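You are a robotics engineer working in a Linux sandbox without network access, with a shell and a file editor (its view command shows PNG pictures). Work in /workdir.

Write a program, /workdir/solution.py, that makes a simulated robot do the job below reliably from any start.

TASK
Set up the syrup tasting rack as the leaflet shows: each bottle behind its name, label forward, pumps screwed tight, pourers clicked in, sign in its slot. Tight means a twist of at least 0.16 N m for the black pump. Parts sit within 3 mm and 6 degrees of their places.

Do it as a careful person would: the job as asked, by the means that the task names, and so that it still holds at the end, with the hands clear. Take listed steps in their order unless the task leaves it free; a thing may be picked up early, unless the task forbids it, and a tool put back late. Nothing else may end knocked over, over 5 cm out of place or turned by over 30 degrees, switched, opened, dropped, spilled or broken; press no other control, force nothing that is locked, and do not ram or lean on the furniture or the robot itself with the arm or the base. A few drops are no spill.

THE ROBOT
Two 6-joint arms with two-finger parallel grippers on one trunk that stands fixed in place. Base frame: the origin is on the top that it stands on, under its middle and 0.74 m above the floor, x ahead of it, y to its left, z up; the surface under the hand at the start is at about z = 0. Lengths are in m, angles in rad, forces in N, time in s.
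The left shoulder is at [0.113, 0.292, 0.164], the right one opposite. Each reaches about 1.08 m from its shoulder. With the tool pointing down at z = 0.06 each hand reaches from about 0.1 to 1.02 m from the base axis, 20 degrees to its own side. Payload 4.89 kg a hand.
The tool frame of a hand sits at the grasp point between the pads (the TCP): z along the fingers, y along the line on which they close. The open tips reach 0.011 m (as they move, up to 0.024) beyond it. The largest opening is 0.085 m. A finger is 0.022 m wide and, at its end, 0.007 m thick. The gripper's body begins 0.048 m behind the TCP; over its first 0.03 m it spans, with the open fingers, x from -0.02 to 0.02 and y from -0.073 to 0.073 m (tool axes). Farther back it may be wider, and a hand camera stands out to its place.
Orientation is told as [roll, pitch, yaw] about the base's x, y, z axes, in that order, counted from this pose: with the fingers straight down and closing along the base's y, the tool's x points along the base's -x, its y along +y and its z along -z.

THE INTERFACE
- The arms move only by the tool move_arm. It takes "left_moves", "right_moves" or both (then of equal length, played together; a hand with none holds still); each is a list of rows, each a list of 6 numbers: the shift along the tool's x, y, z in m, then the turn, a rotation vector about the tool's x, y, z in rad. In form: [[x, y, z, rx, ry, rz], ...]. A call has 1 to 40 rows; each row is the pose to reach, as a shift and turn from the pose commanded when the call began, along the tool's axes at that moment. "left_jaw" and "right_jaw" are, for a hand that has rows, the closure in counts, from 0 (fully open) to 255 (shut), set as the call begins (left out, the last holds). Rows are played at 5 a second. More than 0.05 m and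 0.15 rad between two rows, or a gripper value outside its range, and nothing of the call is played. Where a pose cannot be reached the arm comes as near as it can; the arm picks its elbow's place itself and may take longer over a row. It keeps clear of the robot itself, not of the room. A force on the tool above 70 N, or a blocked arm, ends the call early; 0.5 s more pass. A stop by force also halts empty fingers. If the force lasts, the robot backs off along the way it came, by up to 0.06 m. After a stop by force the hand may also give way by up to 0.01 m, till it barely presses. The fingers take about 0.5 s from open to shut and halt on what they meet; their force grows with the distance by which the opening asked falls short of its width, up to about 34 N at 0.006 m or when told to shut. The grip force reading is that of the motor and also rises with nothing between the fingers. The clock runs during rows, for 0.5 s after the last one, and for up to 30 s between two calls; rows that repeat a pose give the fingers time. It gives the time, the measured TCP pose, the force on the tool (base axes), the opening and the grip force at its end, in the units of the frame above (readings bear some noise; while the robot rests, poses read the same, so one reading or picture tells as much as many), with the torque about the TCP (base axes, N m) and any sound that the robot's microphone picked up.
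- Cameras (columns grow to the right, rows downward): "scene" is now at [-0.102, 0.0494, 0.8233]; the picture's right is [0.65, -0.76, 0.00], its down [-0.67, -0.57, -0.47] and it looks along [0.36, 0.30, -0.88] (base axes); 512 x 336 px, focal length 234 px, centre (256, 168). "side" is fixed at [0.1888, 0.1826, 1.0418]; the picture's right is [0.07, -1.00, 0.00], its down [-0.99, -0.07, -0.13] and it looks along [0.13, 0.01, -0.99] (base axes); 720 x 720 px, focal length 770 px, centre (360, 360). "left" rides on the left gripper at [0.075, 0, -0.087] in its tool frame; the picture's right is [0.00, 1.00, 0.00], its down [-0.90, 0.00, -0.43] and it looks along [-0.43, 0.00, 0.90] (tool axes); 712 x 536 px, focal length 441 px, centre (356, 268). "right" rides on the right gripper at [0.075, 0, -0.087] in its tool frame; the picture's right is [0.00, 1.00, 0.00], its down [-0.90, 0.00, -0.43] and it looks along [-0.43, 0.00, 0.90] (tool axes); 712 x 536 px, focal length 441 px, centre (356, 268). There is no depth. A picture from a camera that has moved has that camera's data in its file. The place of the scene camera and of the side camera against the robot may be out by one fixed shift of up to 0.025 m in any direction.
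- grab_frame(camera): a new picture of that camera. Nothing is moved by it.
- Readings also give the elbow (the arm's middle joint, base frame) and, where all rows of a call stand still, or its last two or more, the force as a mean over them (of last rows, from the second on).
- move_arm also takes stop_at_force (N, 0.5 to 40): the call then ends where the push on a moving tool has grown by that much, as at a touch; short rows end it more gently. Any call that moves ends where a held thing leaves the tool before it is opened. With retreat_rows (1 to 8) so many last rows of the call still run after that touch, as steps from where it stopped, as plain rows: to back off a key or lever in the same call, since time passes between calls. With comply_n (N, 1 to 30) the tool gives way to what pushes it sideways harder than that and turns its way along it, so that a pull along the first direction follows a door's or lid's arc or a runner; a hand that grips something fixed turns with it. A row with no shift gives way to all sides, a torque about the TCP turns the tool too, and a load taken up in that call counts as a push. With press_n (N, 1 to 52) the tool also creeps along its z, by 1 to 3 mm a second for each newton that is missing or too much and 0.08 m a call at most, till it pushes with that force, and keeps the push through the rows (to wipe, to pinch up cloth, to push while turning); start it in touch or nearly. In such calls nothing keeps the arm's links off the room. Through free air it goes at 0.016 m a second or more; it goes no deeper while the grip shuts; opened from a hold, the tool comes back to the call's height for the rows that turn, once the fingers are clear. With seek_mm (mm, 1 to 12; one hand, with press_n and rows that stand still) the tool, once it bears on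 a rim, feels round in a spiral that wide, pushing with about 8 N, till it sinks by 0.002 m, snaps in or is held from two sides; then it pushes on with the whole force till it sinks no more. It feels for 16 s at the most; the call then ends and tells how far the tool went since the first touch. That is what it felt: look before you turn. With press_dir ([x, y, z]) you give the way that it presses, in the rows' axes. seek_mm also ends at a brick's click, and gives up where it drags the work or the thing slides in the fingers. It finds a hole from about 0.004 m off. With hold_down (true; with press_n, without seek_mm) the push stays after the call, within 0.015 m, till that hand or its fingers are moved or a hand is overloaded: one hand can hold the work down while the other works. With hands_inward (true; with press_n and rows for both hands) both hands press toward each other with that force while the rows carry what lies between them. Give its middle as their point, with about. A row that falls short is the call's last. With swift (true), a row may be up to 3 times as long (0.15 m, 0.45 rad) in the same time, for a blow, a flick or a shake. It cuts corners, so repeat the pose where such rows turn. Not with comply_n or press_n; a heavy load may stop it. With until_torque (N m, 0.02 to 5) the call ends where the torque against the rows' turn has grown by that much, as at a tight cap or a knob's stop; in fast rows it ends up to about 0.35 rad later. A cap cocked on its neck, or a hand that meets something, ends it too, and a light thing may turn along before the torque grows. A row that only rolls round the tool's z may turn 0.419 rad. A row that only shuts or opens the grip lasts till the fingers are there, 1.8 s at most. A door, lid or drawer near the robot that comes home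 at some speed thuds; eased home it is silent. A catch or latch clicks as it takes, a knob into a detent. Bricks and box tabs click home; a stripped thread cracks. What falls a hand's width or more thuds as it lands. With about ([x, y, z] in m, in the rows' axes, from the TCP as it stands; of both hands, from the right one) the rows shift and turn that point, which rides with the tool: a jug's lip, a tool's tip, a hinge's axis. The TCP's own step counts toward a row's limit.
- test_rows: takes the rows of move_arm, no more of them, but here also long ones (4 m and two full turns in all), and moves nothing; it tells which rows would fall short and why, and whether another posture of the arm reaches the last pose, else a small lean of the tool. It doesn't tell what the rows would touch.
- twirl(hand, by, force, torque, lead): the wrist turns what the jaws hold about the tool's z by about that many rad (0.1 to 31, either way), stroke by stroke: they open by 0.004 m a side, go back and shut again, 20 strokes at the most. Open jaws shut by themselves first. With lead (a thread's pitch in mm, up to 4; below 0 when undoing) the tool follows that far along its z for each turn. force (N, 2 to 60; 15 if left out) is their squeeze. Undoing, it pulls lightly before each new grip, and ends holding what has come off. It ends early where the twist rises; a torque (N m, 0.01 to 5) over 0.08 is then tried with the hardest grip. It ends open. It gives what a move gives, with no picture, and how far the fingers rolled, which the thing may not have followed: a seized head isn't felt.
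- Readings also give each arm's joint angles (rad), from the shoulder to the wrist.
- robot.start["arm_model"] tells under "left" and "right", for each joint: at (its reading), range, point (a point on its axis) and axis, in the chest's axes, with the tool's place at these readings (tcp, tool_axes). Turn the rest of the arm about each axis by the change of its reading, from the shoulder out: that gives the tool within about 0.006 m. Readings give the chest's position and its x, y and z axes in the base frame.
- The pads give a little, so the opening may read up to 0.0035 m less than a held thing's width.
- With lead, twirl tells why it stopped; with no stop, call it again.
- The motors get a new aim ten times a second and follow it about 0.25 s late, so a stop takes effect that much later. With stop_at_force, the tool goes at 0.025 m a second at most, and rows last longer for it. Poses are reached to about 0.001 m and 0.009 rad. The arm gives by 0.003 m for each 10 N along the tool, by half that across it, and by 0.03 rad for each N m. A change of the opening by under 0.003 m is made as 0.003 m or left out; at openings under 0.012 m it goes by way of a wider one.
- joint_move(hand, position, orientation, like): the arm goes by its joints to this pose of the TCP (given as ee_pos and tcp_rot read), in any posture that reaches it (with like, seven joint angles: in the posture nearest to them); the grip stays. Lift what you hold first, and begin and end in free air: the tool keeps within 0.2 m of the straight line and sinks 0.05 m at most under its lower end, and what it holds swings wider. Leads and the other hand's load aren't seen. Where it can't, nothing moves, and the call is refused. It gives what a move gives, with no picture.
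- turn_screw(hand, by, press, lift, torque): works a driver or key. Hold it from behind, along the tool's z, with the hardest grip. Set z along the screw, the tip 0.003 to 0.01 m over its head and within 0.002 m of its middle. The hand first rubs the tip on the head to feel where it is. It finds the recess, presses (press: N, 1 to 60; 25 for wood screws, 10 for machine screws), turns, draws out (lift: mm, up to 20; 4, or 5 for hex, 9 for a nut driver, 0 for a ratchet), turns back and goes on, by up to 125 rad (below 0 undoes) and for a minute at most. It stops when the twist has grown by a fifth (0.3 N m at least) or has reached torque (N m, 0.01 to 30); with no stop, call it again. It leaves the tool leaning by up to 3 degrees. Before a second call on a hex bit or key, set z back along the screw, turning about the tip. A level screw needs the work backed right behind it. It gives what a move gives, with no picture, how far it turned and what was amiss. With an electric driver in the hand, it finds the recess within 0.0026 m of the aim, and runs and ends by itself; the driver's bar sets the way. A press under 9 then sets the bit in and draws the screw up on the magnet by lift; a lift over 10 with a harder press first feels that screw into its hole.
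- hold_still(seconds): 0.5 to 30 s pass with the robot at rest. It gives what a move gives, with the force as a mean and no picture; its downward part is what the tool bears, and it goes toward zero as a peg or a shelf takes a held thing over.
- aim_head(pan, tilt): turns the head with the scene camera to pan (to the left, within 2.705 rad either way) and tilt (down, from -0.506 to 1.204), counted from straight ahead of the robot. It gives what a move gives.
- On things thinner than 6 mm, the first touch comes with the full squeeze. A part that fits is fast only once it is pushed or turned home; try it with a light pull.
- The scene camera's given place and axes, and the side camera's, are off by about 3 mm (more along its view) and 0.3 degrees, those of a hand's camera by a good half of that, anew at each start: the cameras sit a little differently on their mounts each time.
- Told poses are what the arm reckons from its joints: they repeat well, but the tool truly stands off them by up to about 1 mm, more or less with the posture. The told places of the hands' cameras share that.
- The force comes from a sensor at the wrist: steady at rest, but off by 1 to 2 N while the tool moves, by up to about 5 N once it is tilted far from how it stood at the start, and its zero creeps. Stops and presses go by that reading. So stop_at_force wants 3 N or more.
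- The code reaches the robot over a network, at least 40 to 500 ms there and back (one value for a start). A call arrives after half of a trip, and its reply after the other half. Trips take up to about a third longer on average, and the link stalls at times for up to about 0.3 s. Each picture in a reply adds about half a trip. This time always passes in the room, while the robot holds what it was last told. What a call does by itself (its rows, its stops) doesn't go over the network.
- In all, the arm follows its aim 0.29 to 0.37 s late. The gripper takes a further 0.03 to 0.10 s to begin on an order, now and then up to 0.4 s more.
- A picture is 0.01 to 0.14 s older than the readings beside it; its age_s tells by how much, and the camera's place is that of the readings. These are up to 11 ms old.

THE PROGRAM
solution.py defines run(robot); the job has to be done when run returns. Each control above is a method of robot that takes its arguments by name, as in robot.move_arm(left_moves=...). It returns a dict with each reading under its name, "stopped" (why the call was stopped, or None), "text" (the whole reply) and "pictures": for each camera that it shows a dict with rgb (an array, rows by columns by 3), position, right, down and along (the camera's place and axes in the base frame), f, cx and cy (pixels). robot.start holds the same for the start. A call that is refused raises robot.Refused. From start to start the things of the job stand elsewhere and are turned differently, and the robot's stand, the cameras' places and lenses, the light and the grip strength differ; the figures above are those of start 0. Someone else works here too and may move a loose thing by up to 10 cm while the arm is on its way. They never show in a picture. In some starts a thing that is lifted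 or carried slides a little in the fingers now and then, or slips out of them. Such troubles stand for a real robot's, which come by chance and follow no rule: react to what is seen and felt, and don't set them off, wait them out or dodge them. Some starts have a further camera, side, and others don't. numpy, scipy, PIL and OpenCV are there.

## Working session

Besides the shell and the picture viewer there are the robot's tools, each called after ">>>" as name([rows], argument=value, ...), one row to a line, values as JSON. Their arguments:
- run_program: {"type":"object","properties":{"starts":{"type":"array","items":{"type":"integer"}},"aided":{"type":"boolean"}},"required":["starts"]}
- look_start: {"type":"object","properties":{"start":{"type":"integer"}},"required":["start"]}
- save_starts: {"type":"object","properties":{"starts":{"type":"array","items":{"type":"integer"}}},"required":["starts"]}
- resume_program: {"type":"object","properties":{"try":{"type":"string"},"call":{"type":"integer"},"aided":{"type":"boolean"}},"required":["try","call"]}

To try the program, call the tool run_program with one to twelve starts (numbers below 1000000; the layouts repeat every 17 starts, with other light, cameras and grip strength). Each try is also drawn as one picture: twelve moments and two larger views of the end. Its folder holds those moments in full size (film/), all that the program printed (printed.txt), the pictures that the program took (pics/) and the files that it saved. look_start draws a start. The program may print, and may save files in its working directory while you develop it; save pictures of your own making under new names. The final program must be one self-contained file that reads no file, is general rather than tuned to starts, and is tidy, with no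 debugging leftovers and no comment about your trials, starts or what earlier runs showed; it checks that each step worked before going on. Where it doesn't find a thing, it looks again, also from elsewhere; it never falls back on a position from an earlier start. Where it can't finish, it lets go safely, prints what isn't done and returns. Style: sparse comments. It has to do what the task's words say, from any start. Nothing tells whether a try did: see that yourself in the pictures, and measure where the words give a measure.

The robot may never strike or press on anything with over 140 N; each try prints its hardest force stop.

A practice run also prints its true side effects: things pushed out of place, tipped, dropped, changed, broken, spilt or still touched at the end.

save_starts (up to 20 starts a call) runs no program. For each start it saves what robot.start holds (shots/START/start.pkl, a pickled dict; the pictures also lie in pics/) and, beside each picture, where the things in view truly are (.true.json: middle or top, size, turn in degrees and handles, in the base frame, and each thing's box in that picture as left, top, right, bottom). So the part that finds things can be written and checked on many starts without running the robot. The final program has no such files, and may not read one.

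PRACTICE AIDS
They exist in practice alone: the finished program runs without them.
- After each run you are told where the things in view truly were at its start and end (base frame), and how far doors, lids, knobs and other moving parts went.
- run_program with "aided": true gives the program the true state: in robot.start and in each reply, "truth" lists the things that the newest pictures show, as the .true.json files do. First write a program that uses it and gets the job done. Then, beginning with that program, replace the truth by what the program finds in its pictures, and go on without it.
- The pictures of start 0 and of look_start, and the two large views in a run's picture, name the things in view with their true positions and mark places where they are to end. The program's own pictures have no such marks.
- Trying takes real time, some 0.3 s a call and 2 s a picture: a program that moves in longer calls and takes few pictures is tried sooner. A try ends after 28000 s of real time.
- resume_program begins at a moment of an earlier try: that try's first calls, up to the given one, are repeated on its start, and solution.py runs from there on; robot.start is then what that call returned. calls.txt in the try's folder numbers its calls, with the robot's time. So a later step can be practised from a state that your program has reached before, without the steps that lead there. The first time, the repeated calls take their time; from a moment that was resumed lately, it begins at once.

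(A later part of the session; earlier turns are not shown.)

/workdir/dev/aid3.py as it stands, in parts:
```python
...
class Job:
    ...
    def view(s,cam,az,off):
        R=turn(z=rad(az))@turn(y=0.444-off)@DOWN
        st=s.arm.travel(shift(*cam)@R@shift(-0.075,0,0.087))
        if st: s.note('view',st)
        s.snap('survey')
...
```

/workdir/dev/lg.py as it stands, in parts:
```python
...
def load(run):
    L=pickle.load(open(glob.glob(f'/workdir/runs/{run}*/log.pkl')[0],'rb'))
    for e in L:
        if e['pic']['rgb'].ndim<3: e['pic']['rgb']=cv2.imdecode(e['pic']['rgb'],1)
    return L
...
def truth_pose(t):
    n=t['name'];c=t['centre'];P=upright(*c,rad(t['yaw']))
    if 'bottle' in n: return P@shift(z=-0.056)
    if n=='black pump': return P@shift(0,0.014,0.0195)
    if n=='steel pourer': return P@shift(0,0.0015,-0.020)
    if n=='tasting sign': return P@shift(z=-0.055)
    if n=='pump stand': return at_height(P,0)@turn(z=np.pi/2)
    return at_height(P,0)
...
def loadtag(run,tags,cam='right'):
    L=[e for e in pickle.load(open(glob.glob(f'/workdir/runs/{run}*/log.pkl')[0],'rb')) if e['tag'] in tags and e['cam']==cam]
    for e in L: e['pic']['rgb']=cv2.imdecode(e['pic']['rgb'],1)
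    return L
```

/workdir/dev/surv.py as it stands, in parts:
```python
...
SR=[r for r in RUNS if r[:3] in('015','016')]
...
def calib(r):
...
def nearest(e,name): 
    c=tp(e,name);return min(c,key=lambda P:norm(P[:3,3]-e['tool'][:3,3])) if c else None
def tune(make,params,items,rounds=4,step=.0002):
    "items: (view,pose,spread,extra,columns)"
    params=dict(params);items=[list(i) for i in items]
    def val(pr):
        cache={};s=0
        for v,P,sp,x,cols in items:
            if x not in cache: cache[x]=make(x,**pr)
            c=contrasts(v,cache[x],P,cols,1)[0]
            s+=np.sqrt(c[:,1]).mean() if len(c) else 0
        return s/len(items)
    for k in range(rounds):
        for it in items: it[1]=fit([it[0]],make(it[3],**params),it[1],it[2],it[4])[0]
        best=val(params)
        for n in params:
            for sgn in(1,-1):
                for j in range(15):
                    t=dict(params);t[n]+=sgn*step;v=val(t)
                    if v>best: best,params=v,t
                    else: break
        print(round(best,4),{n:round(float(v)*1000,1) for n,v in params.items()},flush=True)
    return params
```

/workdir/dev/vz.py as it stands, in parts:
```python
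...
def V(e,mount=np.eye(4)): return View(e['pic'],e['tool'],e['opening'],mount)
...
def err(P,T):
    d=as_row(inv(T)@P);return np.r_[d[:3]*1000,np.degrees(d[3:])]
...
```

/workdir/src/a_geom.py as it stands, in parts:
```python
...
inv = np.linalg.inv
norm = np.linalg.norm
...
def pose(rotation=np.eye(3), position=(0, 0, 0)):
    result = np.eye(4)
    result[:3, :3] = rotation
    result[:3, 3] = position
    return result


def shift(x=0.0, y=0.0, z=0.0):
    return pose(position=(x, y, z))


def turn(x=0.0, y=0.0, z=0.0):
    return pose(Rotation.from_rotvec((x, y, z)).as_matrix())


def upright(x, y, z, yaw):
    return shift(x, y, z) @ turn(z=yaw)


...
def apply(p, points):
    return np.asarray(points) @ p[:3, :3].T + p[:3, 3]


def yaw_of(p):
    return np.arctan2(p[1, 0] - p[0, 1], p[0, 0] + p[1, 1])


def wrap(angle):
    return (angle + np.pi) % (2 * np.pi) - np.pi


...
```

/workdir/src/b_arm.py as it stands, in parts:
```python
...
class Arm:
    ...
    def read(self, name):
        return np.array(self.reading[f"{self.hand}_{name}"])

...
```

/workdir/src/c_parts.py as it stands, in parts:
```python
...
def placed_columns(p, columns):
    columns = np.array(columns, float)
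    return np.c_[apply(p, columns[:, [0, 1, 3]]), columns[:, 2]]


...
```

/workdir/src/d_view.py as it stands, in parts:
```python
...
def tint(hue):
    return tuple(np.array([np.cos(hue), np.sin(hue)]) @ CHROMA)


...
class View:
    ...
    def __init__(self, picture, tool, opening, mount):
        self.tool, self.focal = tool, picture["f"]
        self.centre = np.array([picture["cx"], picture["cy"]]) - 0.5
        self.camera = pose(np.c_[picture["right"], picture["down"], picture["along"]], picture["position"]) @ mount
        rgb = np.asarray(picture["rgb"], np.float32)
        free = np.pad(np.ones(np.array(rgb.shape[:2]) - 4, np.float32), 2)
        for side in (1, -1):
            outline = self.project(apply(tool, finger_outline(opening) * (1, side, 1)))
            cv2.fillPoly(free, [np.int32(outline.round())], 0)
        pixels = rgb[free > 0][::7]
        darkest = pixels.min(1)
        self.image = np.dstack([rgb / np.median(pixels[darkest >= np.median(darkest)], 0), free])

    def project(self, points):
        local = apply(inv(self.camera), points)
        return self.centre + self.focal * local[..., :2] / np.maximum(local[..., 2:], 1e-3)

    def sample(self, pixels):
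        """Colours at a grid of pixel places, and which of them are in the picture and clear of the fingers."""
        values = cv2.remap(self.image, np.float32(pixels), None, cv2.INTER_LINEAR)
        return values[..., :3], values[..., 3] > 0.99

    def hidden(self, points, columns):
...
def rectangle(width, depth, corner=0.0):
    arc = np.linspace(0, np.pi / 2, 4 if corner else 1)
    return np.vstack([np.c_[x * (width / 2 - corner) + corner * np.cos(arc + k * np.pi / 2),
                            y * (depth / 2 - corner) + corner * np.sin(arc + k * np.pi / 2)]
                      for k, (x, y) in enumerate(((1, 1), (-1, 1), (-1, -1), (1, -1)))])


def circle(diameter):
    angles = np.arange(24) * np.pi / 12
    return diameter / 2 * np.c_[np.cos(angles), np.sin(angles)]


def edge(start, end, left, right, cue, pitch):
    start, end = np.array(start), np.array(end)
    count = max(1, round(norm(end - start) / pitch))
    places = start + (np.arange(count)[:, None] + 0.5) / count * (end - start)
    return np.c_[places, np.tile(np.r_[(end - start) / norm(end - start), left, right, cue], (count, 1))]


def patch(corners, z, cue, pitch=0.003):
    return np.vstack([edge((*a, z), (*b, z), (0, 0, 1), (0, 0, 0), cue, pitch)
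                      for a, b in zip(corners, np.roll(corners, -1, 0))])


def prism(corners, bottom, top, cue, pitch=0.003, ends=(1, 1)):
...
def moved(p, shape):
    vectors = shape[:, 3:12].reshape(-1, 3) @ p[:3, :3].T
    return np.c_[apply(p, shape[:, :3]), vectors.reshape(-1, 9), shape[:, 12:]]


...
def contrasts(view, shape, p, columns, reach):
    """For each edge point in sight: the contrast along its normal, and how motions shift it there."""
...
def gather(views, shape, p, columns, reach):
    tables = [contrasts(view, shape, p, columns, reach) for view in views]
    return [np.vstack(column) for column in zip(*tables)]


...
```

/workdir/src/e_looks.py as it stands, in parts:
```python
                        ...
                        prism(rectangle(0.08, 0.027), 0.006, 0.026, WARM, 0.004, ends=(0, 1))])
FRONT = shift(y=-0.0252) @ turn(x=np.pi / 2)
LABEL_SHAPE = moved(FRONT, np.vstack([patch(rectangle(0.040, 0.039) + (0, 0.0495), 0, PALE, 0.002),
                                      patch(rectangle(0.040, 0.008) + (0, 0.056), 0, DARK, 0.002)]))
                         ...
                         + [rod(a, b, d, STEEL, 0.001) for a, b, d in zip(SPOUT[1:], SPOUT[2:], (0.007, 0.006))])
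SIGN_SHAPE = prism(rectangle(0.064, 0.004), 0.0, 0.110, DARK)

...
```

```bash
cd /workdir && python - <<'E'
s=open('src/e_looks.py').read()
a=s.index('LABEL_SHAPE');b=s.index('SIGN_SHAPE')
s=s[:a]+'''LABEL_SHAPE = moved(FRONT, np.vstack([patch(rectangle(0.0412, 0.039) + (0, 0.0494), 0, PALE, 0.002),
                                      patch(rectangle(0.0412, 0.008) + (0, 0.0569), 0, DARK, 0.002)]))
SYRUP_SHAPES = {name: patch(rectangle(0.0458, 0.0458, 0.0044), 0.067, tint(hue), 0.002) for name, hue in HUES.items()}
PUMP_SHAPE = np.vstack([prism(circle(0.034), 0.0, 0.0195, DARK), prism(circle(0.021), 0.039, 0.041, DARK, ends=(0, 1)),
                        rod((0, -0.015, 0.0346), (0, -0.042, 0.0346), 0.0066, DARK)])
STEEL = (-1.0, 0.0, 0.2)
POURER_SHAPE = np.vstack([prism(circle(0.028), 0.0, 0.011, STEEL),
                          rod((0, -0.0002, 0.028), (0, -0.005, 0.040), 0.007, STEEL, 0.001),
                          rod((0, -0.005, 0.040), (0, -0.0132, 0.055), 0.006, STEEL, 0.001)])
'''+s[b:]
open('src/e_looks.py','w').write(s)
E
cat >> dev/surv.py <<'E'
def shape_of(n): return np.vstack([LABEL_SHAPE,SYRUP_SHAPES[n]]) if n in FLAVOURS else {'black pump':PUMP_SHAPE,'steel pourer':POURER_SHAPE,'tasting sign':SIGN_SHAPE}[n]
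def tnear(e,n): return min([t for t in e['truth'] if n in t['name']],key=lambda t:norm(np.array(t['centre'])-e['tool'][:3,3]))
E
cat > /tmp/a.py <<'E'
exec(open('/workdir/dev/surv.py').read())
import collections
S=collections.defaultdict(list)
SP={'b':(.002,.0005,.003,.004,.03,.05),'black pump':(.002,.0005,.003,.004,.03,.1),'steel pourer':(.0015,.0005,.002,.004,.02,.15),'tasting sign':(.003,.0003,.003,.004,.03,.005)}
for r in SR:
    R,m=calib(r);L=loadtag(r,['gripped','over','lifted'])
    for e in L:
        n=e['part'];k='b' if n in FLAVOURS else n
        if e['tag']=='gripped':
            grip=inv(nearest(e,n))@e['tool'];last=None
            if e['tool'][2,2]>-.95: grip=None
        if grip is None: continue
        v=V(e,m);T=nearest(e,n);t=tnear(e,n)
        P,q,_=fit([v],moved(inv(grip),shape_of(n)),e['tool'],SP[k]);d=err(P,e['tool']);P=P@inv(grip)
        c=apply(P,apply(inv(T),t['centre']))-t['centre'];c=e['tool'][:3,:3].T@c*1000
        dy=np.degrees(wrap(yaw_of(P)-yaw_of(T)));tilt=np.degrees(np.arccos(P[2,2]))
        row=np.r_[c,dy,tilt-t['tilt'],q*10]
        S[k,e['tag']].append(row)
        if abs(c[:2]).max()>2.2 or abs(c[2])>3 or abs(dy)>(3 if k!='b' else 1.5) or abs(row[4])>1.6 or q<.3 or abs(d[[0,2,4,5]]).max()>3.2: print(r,n,e['tag'],'err',row,'moved',d,'tilt',t['tilt'])
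for k,v in S.items(): print(k,len(v),np.mean(v,0),np.std(v,0),np.min(v,0)[-1].round(1))
E
time python /tmp/a.py
```

```text
015_start60 mango lifted err [-0.6 -0.9  0.7  0.3  2.   8.3] moved [ 0.6 -0.7  0.1  0.1 -2.  -0.3] tilt 0
015_start60 mango over err [-0.5 -1.3 -1.  -0.1 -0.3  9. ] moved [-0.8 -0.4  4.4  0.1  0.7  0.2] tilt 1
015_start60 caramel over err [-0.5 -0.5  0.3 -0.4  0.2  6.7] moved [-0.5 -0.4  6.1  0.1  0.4  0.2] tilt 0
015_start60 blueberry lifted err [-2.  -0.4  3.5  0.1  0.4  7.5] moved [-2.3 -0.9  3.7  0.2  0.6 -0. ] tilt 5
015_start60 black pump over err [-0.9  0.4 -1.4 -1.7 -1.2  5.7] moved [ 0.4 -1.2 -4.5 -0.   1.9  1.1] tilt 3
015_start60 black pump over err [-2.   0.6 -2.5 -1.3 -2.7  6.1] moved [ 0.5 -1.  -5.   0.1 -0.2  1.1] tilt 3
015_start60 steel pourer lifted err [ 0.9  0.2 -3.1 -2.7  0.2  8.9] moved [ 0.9 -0.1 -2.8  0.1 -0.2  2.5] tilt 0
015_start60 tasting sign gripped err [-6.5 -0.1  0.1  0.1  1.7  8.6] moved [-5.  -0.2  0.1 -0.1 -1.7 -0.1] tilt 0
015_start60 tasting sign lifted err [-2.7 -0.3  0.   0.1  0.3  9.7] moved [-2.6 -0.2  0.3 -0.  -0.3 -0.1] tilt 0
015_start60 tasting sign over err [-5.2  0.2  0.   0.1  1.3  9.2] moved [-4.2 -0.1 -0.  -0.2 -1.3 -0.1] tilt 0
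015_start62 black pump over err [-0.  -0.3 -1.7  0.   1.6  7.8] moved [ 1.   0.5 -0.4 -0.  -1.9  0.4] tilt 0
015_start62 steel pourer lifted err [ 2.3  0.1 -2.1 -1.7  0.7  9.2] moved [ 1.6  1.2 -2.5  0.   0.7  1.7] tilt 0
015_start62 tasting sign gripped err [ 5.1 -0.8 -3.7  0.2  2.6  8.6] moved [ 2.8 -0.3 -3.6  0.6  2.6 -0.2] tilt 0
015_start62 tasting sign over err [-3.6  0.2  3.   0.1  0.3  8. ] moved [-3.4 -0.1  2.9  0.2 -0.2 -0. ] tilt 0
015_start64 caramel over err [-2.3 -0.1  1.6 -0.4  0.2  7.1] moved [-1.9 -0.3  1.2 -0.   0.3 -0.4] tilt 0
015_start64 tasting sign gripped err [ 6.7 -0.1 -4.1  0.1  4.   7. ] moved [ 3.1 -0.2 -4.  -0.1  4.  -0.1] tilt 0
015_start64 tasting sign lifted err [-3.3 -0.5  2.6  0.2  0.5  9.7] moved [-2.8 -0.5  2.6  0.  -0.5 -0.2] tilt 0
015_start64 tasting sign over err [-5.3 -0.3 -2.8  0.1  0.4  9. ] moved [-4.2 -0.4 -2.3 -0.1 -0.4 -0.2] tilt 0
016_start101 mint over err [-2.5  0.2  0.2  0.2  0.3  8.1] moved [-2.1 -0.1  0.9  0.  -0.1 -0.2] tilt 0
016_start101 mango over err [-2.3 -0.3  0.1  0.3  0.2  9. ] moved [-0.8 -1.4 -0.1  0.3  0.1 -0.3] tilt 0
016_start101 rose over err [-2.9  0.1 -0.2  0.3  0.2  8.7] moved [-1.9  0.   0.2 -0.1  0.  -0.4] tilt 0
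016_start101 caramel gripped err [-2.6  0.  -0.1 -0.3  0.1  7.6] moved [-2.7 -0.  -0.1 -0.   0.1  0.3] tilt 0
016_start101 caramel over err [-2.7 -0.   1.6  0.4  0.1  7.8] moved [-2.9 -0.   1.  -0.   0.2  0.3] tilt 0
016_start101 tasting sign gripped err [ 6.8  0.5 -0.4 -0.3  2.8  7.3] moved [ 4.3  0.6 -0.4  0.1  2.8  0.3] tilt 0
016_start101 tasting sign over err [-0.3  0.9 -3.5 -0.3  1.9  8.3] moved [-2.3  0.9 -3.6 -0.3  2.   0.5] tilt 0
016_start102 black pump over err [ 0.  -0.4 -1.2 -0.2  1.7  8. ] moved [ 1.5 -0.6  0.  -0.  -1.6 -0. ] tilt 0
016_start102 steel pourer gripped err [ 0.7 -1.  -1.2  3.2  0.6  7.9] moved [ 0.6 -1.  -1.2 -0.   0.6 -3.2] tilt 0
016_start102 steel pourer over err [ 0.7 -1.3 -1.9  5.1  0.7  8.1] moved [ 0.4 -0.8 -1.8 -0.   0.8 -5. ] tilt 0
016_start102 tasting sign gripped err [ 3.8 -0.3  0.3  0.   2.4  7.3] moved [ 1.7 -0.   0.4  0.3  2.4 -0. ] tilt 0
016_start102 tasting sign over err [ 7.5  0.6 -5.7 -0.3  3.5  8.1] moved [ 5.4  0.4 -5.4 -0.2  3.4  0.2] tilt 0
016_start103 mint gripped err [-2.3  0.4  0.3 -0.   0.1  7.6] moved [-2.3  0.3  0.3 -0.1  0.   0. ] tilt 0
016_start103 steel pourer gripped err [-1.1 -0.3  1.2  3.3 -0.5  7.6] moved [-1.2 -0.4  1.2  0.1  0.5 -3.3] tilt 1
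016_start103 steel pourer over err [-1.1  0.7  1.2  3.  -0.3  8.6] moved [-1.1  0.1  1.   0.1  0.8 -3.2] tilt 1
016_start103 tasting sign gripped err [-5.7  0.4  0.1 -0.2  0.5  7.2] moved [-5.2  0.4  0.1  0.1 -0.5  0.2] tilt 0
016_start103 tasting sign over err [-0.3  0.4  0.2 -0.   1.6  8.6] moved [-2.   0.5  0.6  0.2  1.5  0.3] tilt 0
016_start104 steel pourer over err [ 0.2  0.3 -1.1  4.2  0.6  7.3] moved [ 0.9 -0.1 -0.4 -0.1  0.6 -4. ] tilt 0
016_start104 tasting sign gripped err [ 1.3  0.1  0.3 -0.2  2.3  7.6] moved [-0.8  0.4  0.3  0.4  2.3  0.2] tilt 0
016_start105 mint over err [-1.4  0.4 -0.1  0.1  0.2  8.3] moved [-0.8  0.2  7.6  0.   0.  -0.1] tilt 0
016_start105 steel pourer gripped err [ 1.   0.  -0.6  4.2  0.2  7.3] moved [ 1.  -0.1 -0.6 -0.   0.2 -4.2] tilt 0
016_start105 tasting sign gripped err [ 2.9  0.1 -1.6 -0.2  1.6  7.4] moved [ 1.5  0.4 -1.6  0.4  1.5  0.2] tilt 0
016_start105 tasting sign over err [ 1.8 -0.  -0.4 -0.5  2.7  7.7] moved [-0.3  0.7 -0.8  0.3  2.8  0.4] tilt 0
016_start106 tasting sign gripped err [-0.2 -0.9  0.2  0.2  2.7  7.5] moved [-2.5 -0.4  0.3  0.6  2.6 -0.2] tilt 0
016_start106 tasting sign over err [ 5.3  0.2 -4.8 -0.1  2.8  7.7] moved [ 3.6  0.1 -5.  -0.2  2.8  0. ] tilt 0
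016_start107 caramel over err [-1.9 -0.5  3.6 -0.3  0.8  7.5] moved [-2.6 -0.9  3.4  0.2  0.6  0.3] tilt 0
016_start107 black pump over err [-0.9  0.3 -1.   0.1  1.9  6.9] moved [ 0.4 -0.4 -0.4 -0.  -1.6 -0.1] tilt 0
016_start107 steel pourer gripped err [-1.1  0.2 -0.  -3.6  0.2  8. ] moved [-1.1  0.3 -0.   0.   0.2  3.6] tilt 0
016_start107 tasting sign gripped err [ 3.7 -0.4 -0.   0.2  2.9  6.3] moved [ 1.2 -0.3  0.1  0.2  2.9 -0.2] tilt 0
016_start107 tasting sign over err [ 1.2  0.2  0.5 -0.2  3.2  8.6] moved [-1.   0.1  0.8 -0.1  3.3  0.1] tilt 0
016_start108 blueberry gripped err [-4.3  0.3  1.2  1.2  2.8  5.1] moved [-1.3  0.1  1.7 -0.  -2.8 -1.3] tilt 0
016_start108 black pump over err [-0.9 -0.1 -0.7  0.2 -1.3  6. ] moved [-0.6 -0.2 -7.6  0.   1.8 -0.4] tilt 3
016_start108 tasting sign gripped err [-0.3 -0.5 -0.2  0.2  2.5  8.1] moved [-2.5 -0.3 -0.2  0.2  2.5 -0.2] tilt 0
016_start108 tasting sign over err [-4.3 -0.2  2.3 -0.   0.9  8.7] moved [-3.6 -0.5  2.4  0.1 -1.  -0.2] tilt 0
016_start109 tasting sign gripped err [ 1.5 -0.3 -0.5  0.1  2.   7.3] moved [-0.3 -0.1 -0.4  0.3  2.  -0.1] tilt 0
016_start109 tasting sign over err [-4.7 -0.2 -2.4 -0.   0.5  9.2] moved [-4.2  0.2 -3.1 -0.1 -0.7  0.1] tilt 0
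016_start110 blueberry gripped err [-1.9  1.2  0.2  0.8  2.1  4.8] moved [ 0.3  0.8  0.7 -0.2 -2.1 -0.9] tilt 0
016_start110 blueberry gripped err [-2.   1.1  0.  -0.5  1.8  4.9] moved [-0.2  0.9  0.4 -0.3 -1.7  0.4] tilt 0
016_start110 tasting sign gripped err [-6.4  0.1 -0.2 -0.1  1.3  7.8] moved [-5.3  0.2 -0.1  0.1 -1.3  0.1] tilt 0
016_start110 tasting sign over err [-5.1 -0.  -0.1 -0.3  1.4  9.1] moved [-3.7  0.1 -0.1  0.2 -1.4  0.1] tilt 0
016_start55 mint over err [-0.7 -1.   0.6  0.1  0.3  8.3] moved [-0.7  0.1  9.8 -0.  -0.  -0. ] tilt 0
016_start55 black pump over err [-0.9 -0.7 -1.1 -1.  -2.5  4.8] moved [-0.3 -0.1 -6.7 -0.   1.6  1.1] tilt 4
016_start55 tasting sign gripped err [ 9.1 -0.4 -1.3  0.   3.2  7.5] moved [ 6.3 -0.1 -1.2  0.3  3.1 -0. ] tilt 0
016_start55 tasting sign over err [ 8.8  0.5 -0.3  0.2  2.9  7.4] moved [ 5.5 -0.3 -1.  -0.2  2.9 -0.1] tilt 0
016_start64 caramel over err [-2.3  0.3  0.8  0.1  0.4  6.8] moved [-1.8  0.1  1.5 -0.1  0.4 -0.3] tilt 0
016_start64 tasting sign gripped err [ 8.3  0.  -0.7  0.   3.   7.4] moved [ 5.7 -0.  -0.7 -0.1  3.  -0. ] tilt 0
016_start64 tasting sign over err [ 8.2 -0.8 -0.6  0.2  2.2  6.6] moved [ 6.3 -0.1 -0.4 -0.1  2.3 -0.1] tilt 0
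('b', 'gripped') 85 [-1.1 -0.2 -0.4  0.   0.3  7.6] [0.6 0.6 0.5 0.3 0.5 0.8] 4.8
('b', 'lifted') 16 [-1.2 -0.3  0.3  0.   0.3  7.6] [0.6 0.4 1.  0.3 0.5 0.7] 6.0
('b', 'over') 75 [-1.4 -0.2  0.3 -0.   0.2  8.3] [0.5 0.6 0.8 0.3 0.2 0.6] 6.7
('black pump', 'gripped') 45 [-0.2 -0.3  0.8 -0.6  0.5  7.2] [0.5 0.6 0.5 0.4 0.3 0.4] 5.9
('black pump', 'lifted') 9 [-0.1 -0.4  0.4 -0.7  0.7  7.6] [0.5 0.4 0.6 0.2 0.3 0.2] 7.0
('black pump', 'over') 45 [-0.2  0.  -0.5 -0.4  0.5  7. ] [0.7 0.5 0.9 0.5 1.  0.9] 4.8
('steel pourer', 'gripped') 30 [-0.3  0.1 -0.2 -0.3  0.3  7.8] [0.8 0.5 1.  1.6 0.2 0.4] 7.0
('steel pourer', 'lifted') 6 [ 0.4  0.2 -1.5 -1.   0.4  8.6] [1.2 0.1 1.2 1.  0.2 0.4] 8.1
('steel pourer', 'over') 30 [-0.1  0.2 -0.8  0.   0.4  8.4] [0.8 0.5 0.9 1.7 0.4 0.6] 6.9
('tasting sign', 'gripped') 15 [ 2.  -0.2 -0.8  0.   2.4  7.5] [4.9 0.4 1.3 0.2 0.8 0.6] 6.3
('tasting sign', 'lifted') 3 [-2.7 -0.3  1.5  0.1  0.5  9.8] [0.5 0.2 1.1 0.1 0.2 0. ] 9.7
('tasting sign', 'over') 15 [ 0.1  0.1 -0.9 -0.1  1.8  8.3] [5.  0.4 2.4 0.2 1.  0.7] 6.6
real	0m16.188s
user	0m28.659s
sys	0m0.141s
```

```bash
cd /workdir && python - <<'E'
s=open('dev/surv.py').read()
s=s.replace('''            c=contrasts(v,cache[x],P,cols,1)[0]
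            s+=np.sqrt(c[:,1]).mean() if len(c) else 0''','''            c=gather(v,cache[x],P,cols,1)[0]
            s+=np.sqrt(c[:,1]).mean() if len(c) else 0''').replace('fit([it[0]],make','fit(it[0],make')
open('dev/surv.py','w').write(s)
E
cat > /tmp/a.py <<'E'
exec(open('/workdir/dev/surv.py').read())
items=[];io=[]
for r in SR[1:14]:
    R,m=calib(r);L=loadtag(r,['around','hover','survey'])
    Vs={}
    for e in L:
        if e['tag']!='around' or e['tool'][2,2]>-.99 or e['part'] not in FLAVOURS+('steel pourer',): continue
        n=e['part'];t=tnear(e,n)
        g=[k for k,o in enumerate(L) if any(u['name']==t['name'] and u['centre']==t['centre'] for u in o['truth']) and (o['tag']!='survey' or n in FLAVOURS)]
        g=sorted(g,key=lambda k:norm(L[k]['pic']['position']-t['centre']))[:5]
        if n in FLAVOURS and (len(g)<5 or len(items)>=2*SR.index(r)): continue
        for k in g:
            if k not in Vs: Vs[k]=V(L[k],m)
        (items if n in FLAVOURS else io).append(([Vs[k] for k in g],nearest(e,n),(.001,.001,0,0,0,.01 if n in FLAVOURS else .003),n,()))
print(len(items),len(io))
def make(f,lz,lw,lc,y,w,top,bot,b1,b0):
    F=shift(y=-y)@turn(x=np.pi/2)
    return np.vstack([patch(rectangle(lw,lw,lc),lz,tint(HUES[f]),.002),moved(F,np.vstack([patch(rectangle(w,top-bot)+(0,(top+bot)/2),0,PALE,.002),patch(rectangle(w,b1-b0)+(0,(b1+b0)/2),0,DARK,.002)]))])
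tune(make,dict(lz=.069,lw=.0452,lc=.0044,y=.0252,w=.0408,top=.0698,bot=.032,b1=.062,b0=.0542),items,5)
def make(_,d,h,y1,y2,y3,d1,d2):
    return np.vstack([prism(circle(d),0,h,STEEL),rod((0,y1,.028),(0,y2,.04),d1,STEEL,.001),rod((0,y2,.04),(0,y3,.055),d2,STEEL,.001)])
tune(make,dict(d=.028,h=.011,y1=-.0004,y2=-.005,y3=-.0133,d1=.007,d2=.006),io,3,.0001)
E
time python /tmp/a.py
```

```text
26 26
0.3357 {'lz': 68.4, 'lw': 45.4, 'lc': 4.2, 'y': 25.0, 'w': 41.2, 'top': 69.8, 'bot': 31.0, 'b1': 61.8, 'b0': 54.2}
0.339 {'lz': 68.2, 'lw': 45.4, 'lc': 4.2, 'y': 25.0, 'w': 41.0, 'top': 69.8, 'bot': 31.2, 'b1': 62.0, 'b0': 54.4}
0.3397 {'lz': 68.2, 'lw': 45.4, 'lc': 4.2, 'y': 25.0, 'w': 41.0, 'top': 70.0, 'bot': 31.4, 'b1': 62.0, 'b0': 54.4}
0.3405 {'lz': 68.4, 'lw': 45.4, 'lc': 4.2, 'y': 25.0, 'w': 41.0, 'top': 70.2, 'bot': 31.4, 'b1': 62.2, 'b0': 54.6}
0.3414 {'lz': 68.4, 'lw': 45.4, 'lc': 4.2, 'y': 25.0, 'w': 41.0, 'top': 70.2, 'bot': 31.6, 'b1': 62.4, 'b0': 54.8}
0.3285 {'d': 28.2, 'h': 11.0, 'y1': -0.2, 'y2': -4.9, 'y3': -13.3, 'd1': 7.0, 'd2': 5.8}
0.3322 {'d': 28.3, 'h': 11.1, 'y1': -0.1, 'y2': -4.8, 'y3': -13.3, 'd1': 7.0, 'd2': 5.7}
0.3347 {'d': 28.3, 'h': 11.1, 'y1': -0.1, 'y2': -4.7, 'y3': -13.4, 'd1': 7.0, 'd2': 5.6}
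real	0m36.905s
user	0m55.621s
sys	0m1.174s
```

```bash
cd /workdir && python - <<'E'
s=open('src/e_looks.py').read()
s=s.replace("rectangle(0.0412, 0.039) + (0, 0.0494)","rectangle(0.041, 0.0385) + (0, 0.0513)").replace("rectangle(0.0412, 0.008) + (0, 0.0569)","rectangle(0.041, 0.0076) + (0, 0.059)")
s=s.replace("rectangle(0.0458, 0.0458, 0.0044), 0.067","rectangle(0.0453, 0.0453, 0.0042), 0.0687").replace("shift(y=-0.0252)","shift(y=-0.025)")
s=s.replace("circle(0.028), 0.0, 0.011","circle(0.0282), 0.0, 0.011").replace("(0, -0.0002, 0.028), (0, -0.005, 0.040)","(0, 0, 0.028), (0, -0.0047, 0.040)").replace("(0, -0.005, 0.040), (0, -0.0132, 0.055), 0.006","(0, -0.0047, 0.040), (0, -0.0134, 0.055), 0.0057")
s=s.replace("SIGN_SHAPE = prism(rectangle(0.064, 0.004), 0.0, 0.110, DARK)","""SIGN_SHAPE = np.vstack([prism(rectangle(0.064, 0.004), 0.0, 0.110, DARK, 0.005)]
                       + [edge((x, -0.001, z), (x, 0.001, z), *faces, DARK, 0.0003) for x, z, faces in (
                           (0.032, 0.0, ((1, 0, 0), (0, 0, -1))), (-0.032, 0.0, ((0, 0, -1), (-1, 0, 0))),
                           (0.032, 0.11, ((0, 0, 1), (1, 0, 0))), (-0.032, 0.11, ((-1, 0, 0), (0, 0, 1))))])""")
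s+='''

def label_contrast(view, bottle, columns):
    """How much paler than its band the bottle's front is, and how many pixels the band covers."""
    x, z = np.meshgrid(np.linspace(-0.018, 0.018, 19), np.arange(0.040, 0.0765, 0.001))
    points = apply(bottle @ FRONT, np.dstack([x, z, 0 * x]))
    pixels = view.project(points)
    rgb, free = view.sample(pixels)
    if not free.all() or apply(inv(bottle @ FRONT), view.camera[:3, 3])[2] < 0 \\
            or view.hidden(points[8:30:7, ::6].reshape(-1, 3), columns).any():
        return 0.0, 0.0
    rows = np.convolve(rgb.min(2).mean(1), np.ones(5) / 5, "valid")
    band = np.arange(12, 23)
    return (np.minimum(rows[band - 8], rows[band + 7]) - rows[band]).max(), cv2.contourArea(
        np.float32(pixels[[15, 15, 23, 23], [0, -1, -1, 0]]))
'''
open('src/e_looks.py','w').write(s)
E
cat > /tmp/a.py <<'E'
exec(open('/workdir/dev/surv.py').read())
import collections
S=collections.defaultdict(list);D=[]
for r in SR[1:14]:
    R,m=calib(r);L=loadtag(r,['survey','hover','around','gripped'])
    for e in L:
        v=V(e,m);D.append(err(inv(e['tool'])@V(e).camera,shift(.075,0,-.087)@pose(np.c_[[0,1,0],[-.903,0,-.4297],[-.4297,0,.903]])))
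        if e['tag']=='gripped': continue
        B=[(t['name'].split()[0],truth_pose(t)) for t in e['truth'] if 'bottle' in t['name'] and t['centre'][2]<.06]
        for n,P in B:
            cols=np.vstack([np.zeros((0,4))]+[placed_columns(Q,BOTTLE.columns) for o,Q in B if o!=n])
            P=P@upright(*np.random.normal(size=2)*.0004,0,0)
            for k in range(4):
                c,a=label_contrast(v,P@turn(z=k*np.pi/2),cols)
                if a: S[k==0,int(np.digitize(a,[30,60,100,200,400]))].append(c)
np.set_printoptions(precision=2)
for k in sorted(S): print(k,len(S[k]),np.percentile(S[k],[0,2,10,50,90,98,100]))
print(np.mean(D,0),np.std(D,0),np.abs(D).max(0))
E
time python /tmp/a.py; grep -n "grab_frame" -r runs/016_start101/calls.txt | head -2; python -c "
import pickle;s=pickle.load(open('/workdir/shots/0/start.pkl','rb'));print([(j['range']) for j in s['arm_model']['right']['joints']] if 'joints' in s['arm_model']['right'] else s['arm_model']['right'])"
```

```text
(False, 0) 61 [-0.06 -0.05 -0.03 -0.01  0.    0.01  0.01]
(False, 1) 53 [-0.03 -0.03 -0.02 -0.01  0.01  0.01  0.04]
(False, 2) 64 [-0.06 -0.02 -0.01 -0.    0.    0.01  0.02]
(False, 3) 114 [-0.05 -0.02 -0.02 -0.    0.    0.01  0.03]
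(False, 4) 46 [-0.03 -0.01 -0.01 -0.    0.    0.02  0.03]
(False, 5) 40 [-0.04 -0.03 -0.02 -0.01  0.    0.02  0.05]
(True, 0) 29 [-0.05 -0.04 -0.02 -0.    0.02  0.03  0.05]
(True, 1) 19 [-0.04 -0.04 -0.03  0.02  0.14  0.26  0.27]
(True, 2) 30 [-0.06 -0.01  0.09  0.2   0.32  0.39  0.46]
(True, 3) 30 [0.01 0.08 0.16 0.27 0.39 0.49 0.51]
(True, 4) 84 [-0.04  0.11  0.22  0.3   0.45  0.58  0.63]
(True, 5) 92 [0.22 0.24 0.27 0.35 0.64 0.75 0.81]
[-0.03  0.09 -0.28 -0.04 -0.    0.02] [0.26 0.23 0.19 0.07 0.06 0.06] [0.94 0.79 0.84 0.29 0.21 0.42]
5:5 11.3 s grab_frame
7:7 15.1 s grab_frame
{'at': [0.68975, 0.10123, 0.0, 1.45124, 1.55369, 1.57149, 0.69098], 'range': [[-2.96706, 2.96706], [-1.65806, 1.95477], [0.0, 0.0], [0.03491, 2.86234], [-1.15192, 4.76475], [-2.96706, 2.96706], [-3.05433, 3.05433]], 'point': [[0.06, -0.42, 0.0], [-0.0278, -0.3136, 0.0], [-0.0278, -0.3136, 0.0], [0.0887, -0.3873, 0.4229], [0.391, -0.1378, 0.43], [0.3102, -0.0399, 0.43], [0.3874, 0.0238, 0.3301]], 'axis': [[0.0, 0.0, 1.0], [-0.6364, 0.7714, 0.0], [0.0, 0.0, 0.0], [-0.6364, 0.7714, 0.0], [0.6364, -0.7714, 0.0], [-0.7714, -0.6364, -0.0012], [0.0014, 0.0003, -1.0]], 'slides': [False, False, False, False, False, False, False], 'tcp': [0.3876, 0.0238, 0.1881], 'tool_axes': [[-1.0, 0.0011, -0.0014], [0.0011, 1.0, 0.0003], [0.0014, 0.0003, -1.0]]}
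real	0m17.625s
user	0m17.029s
sys	0m0.370s
```

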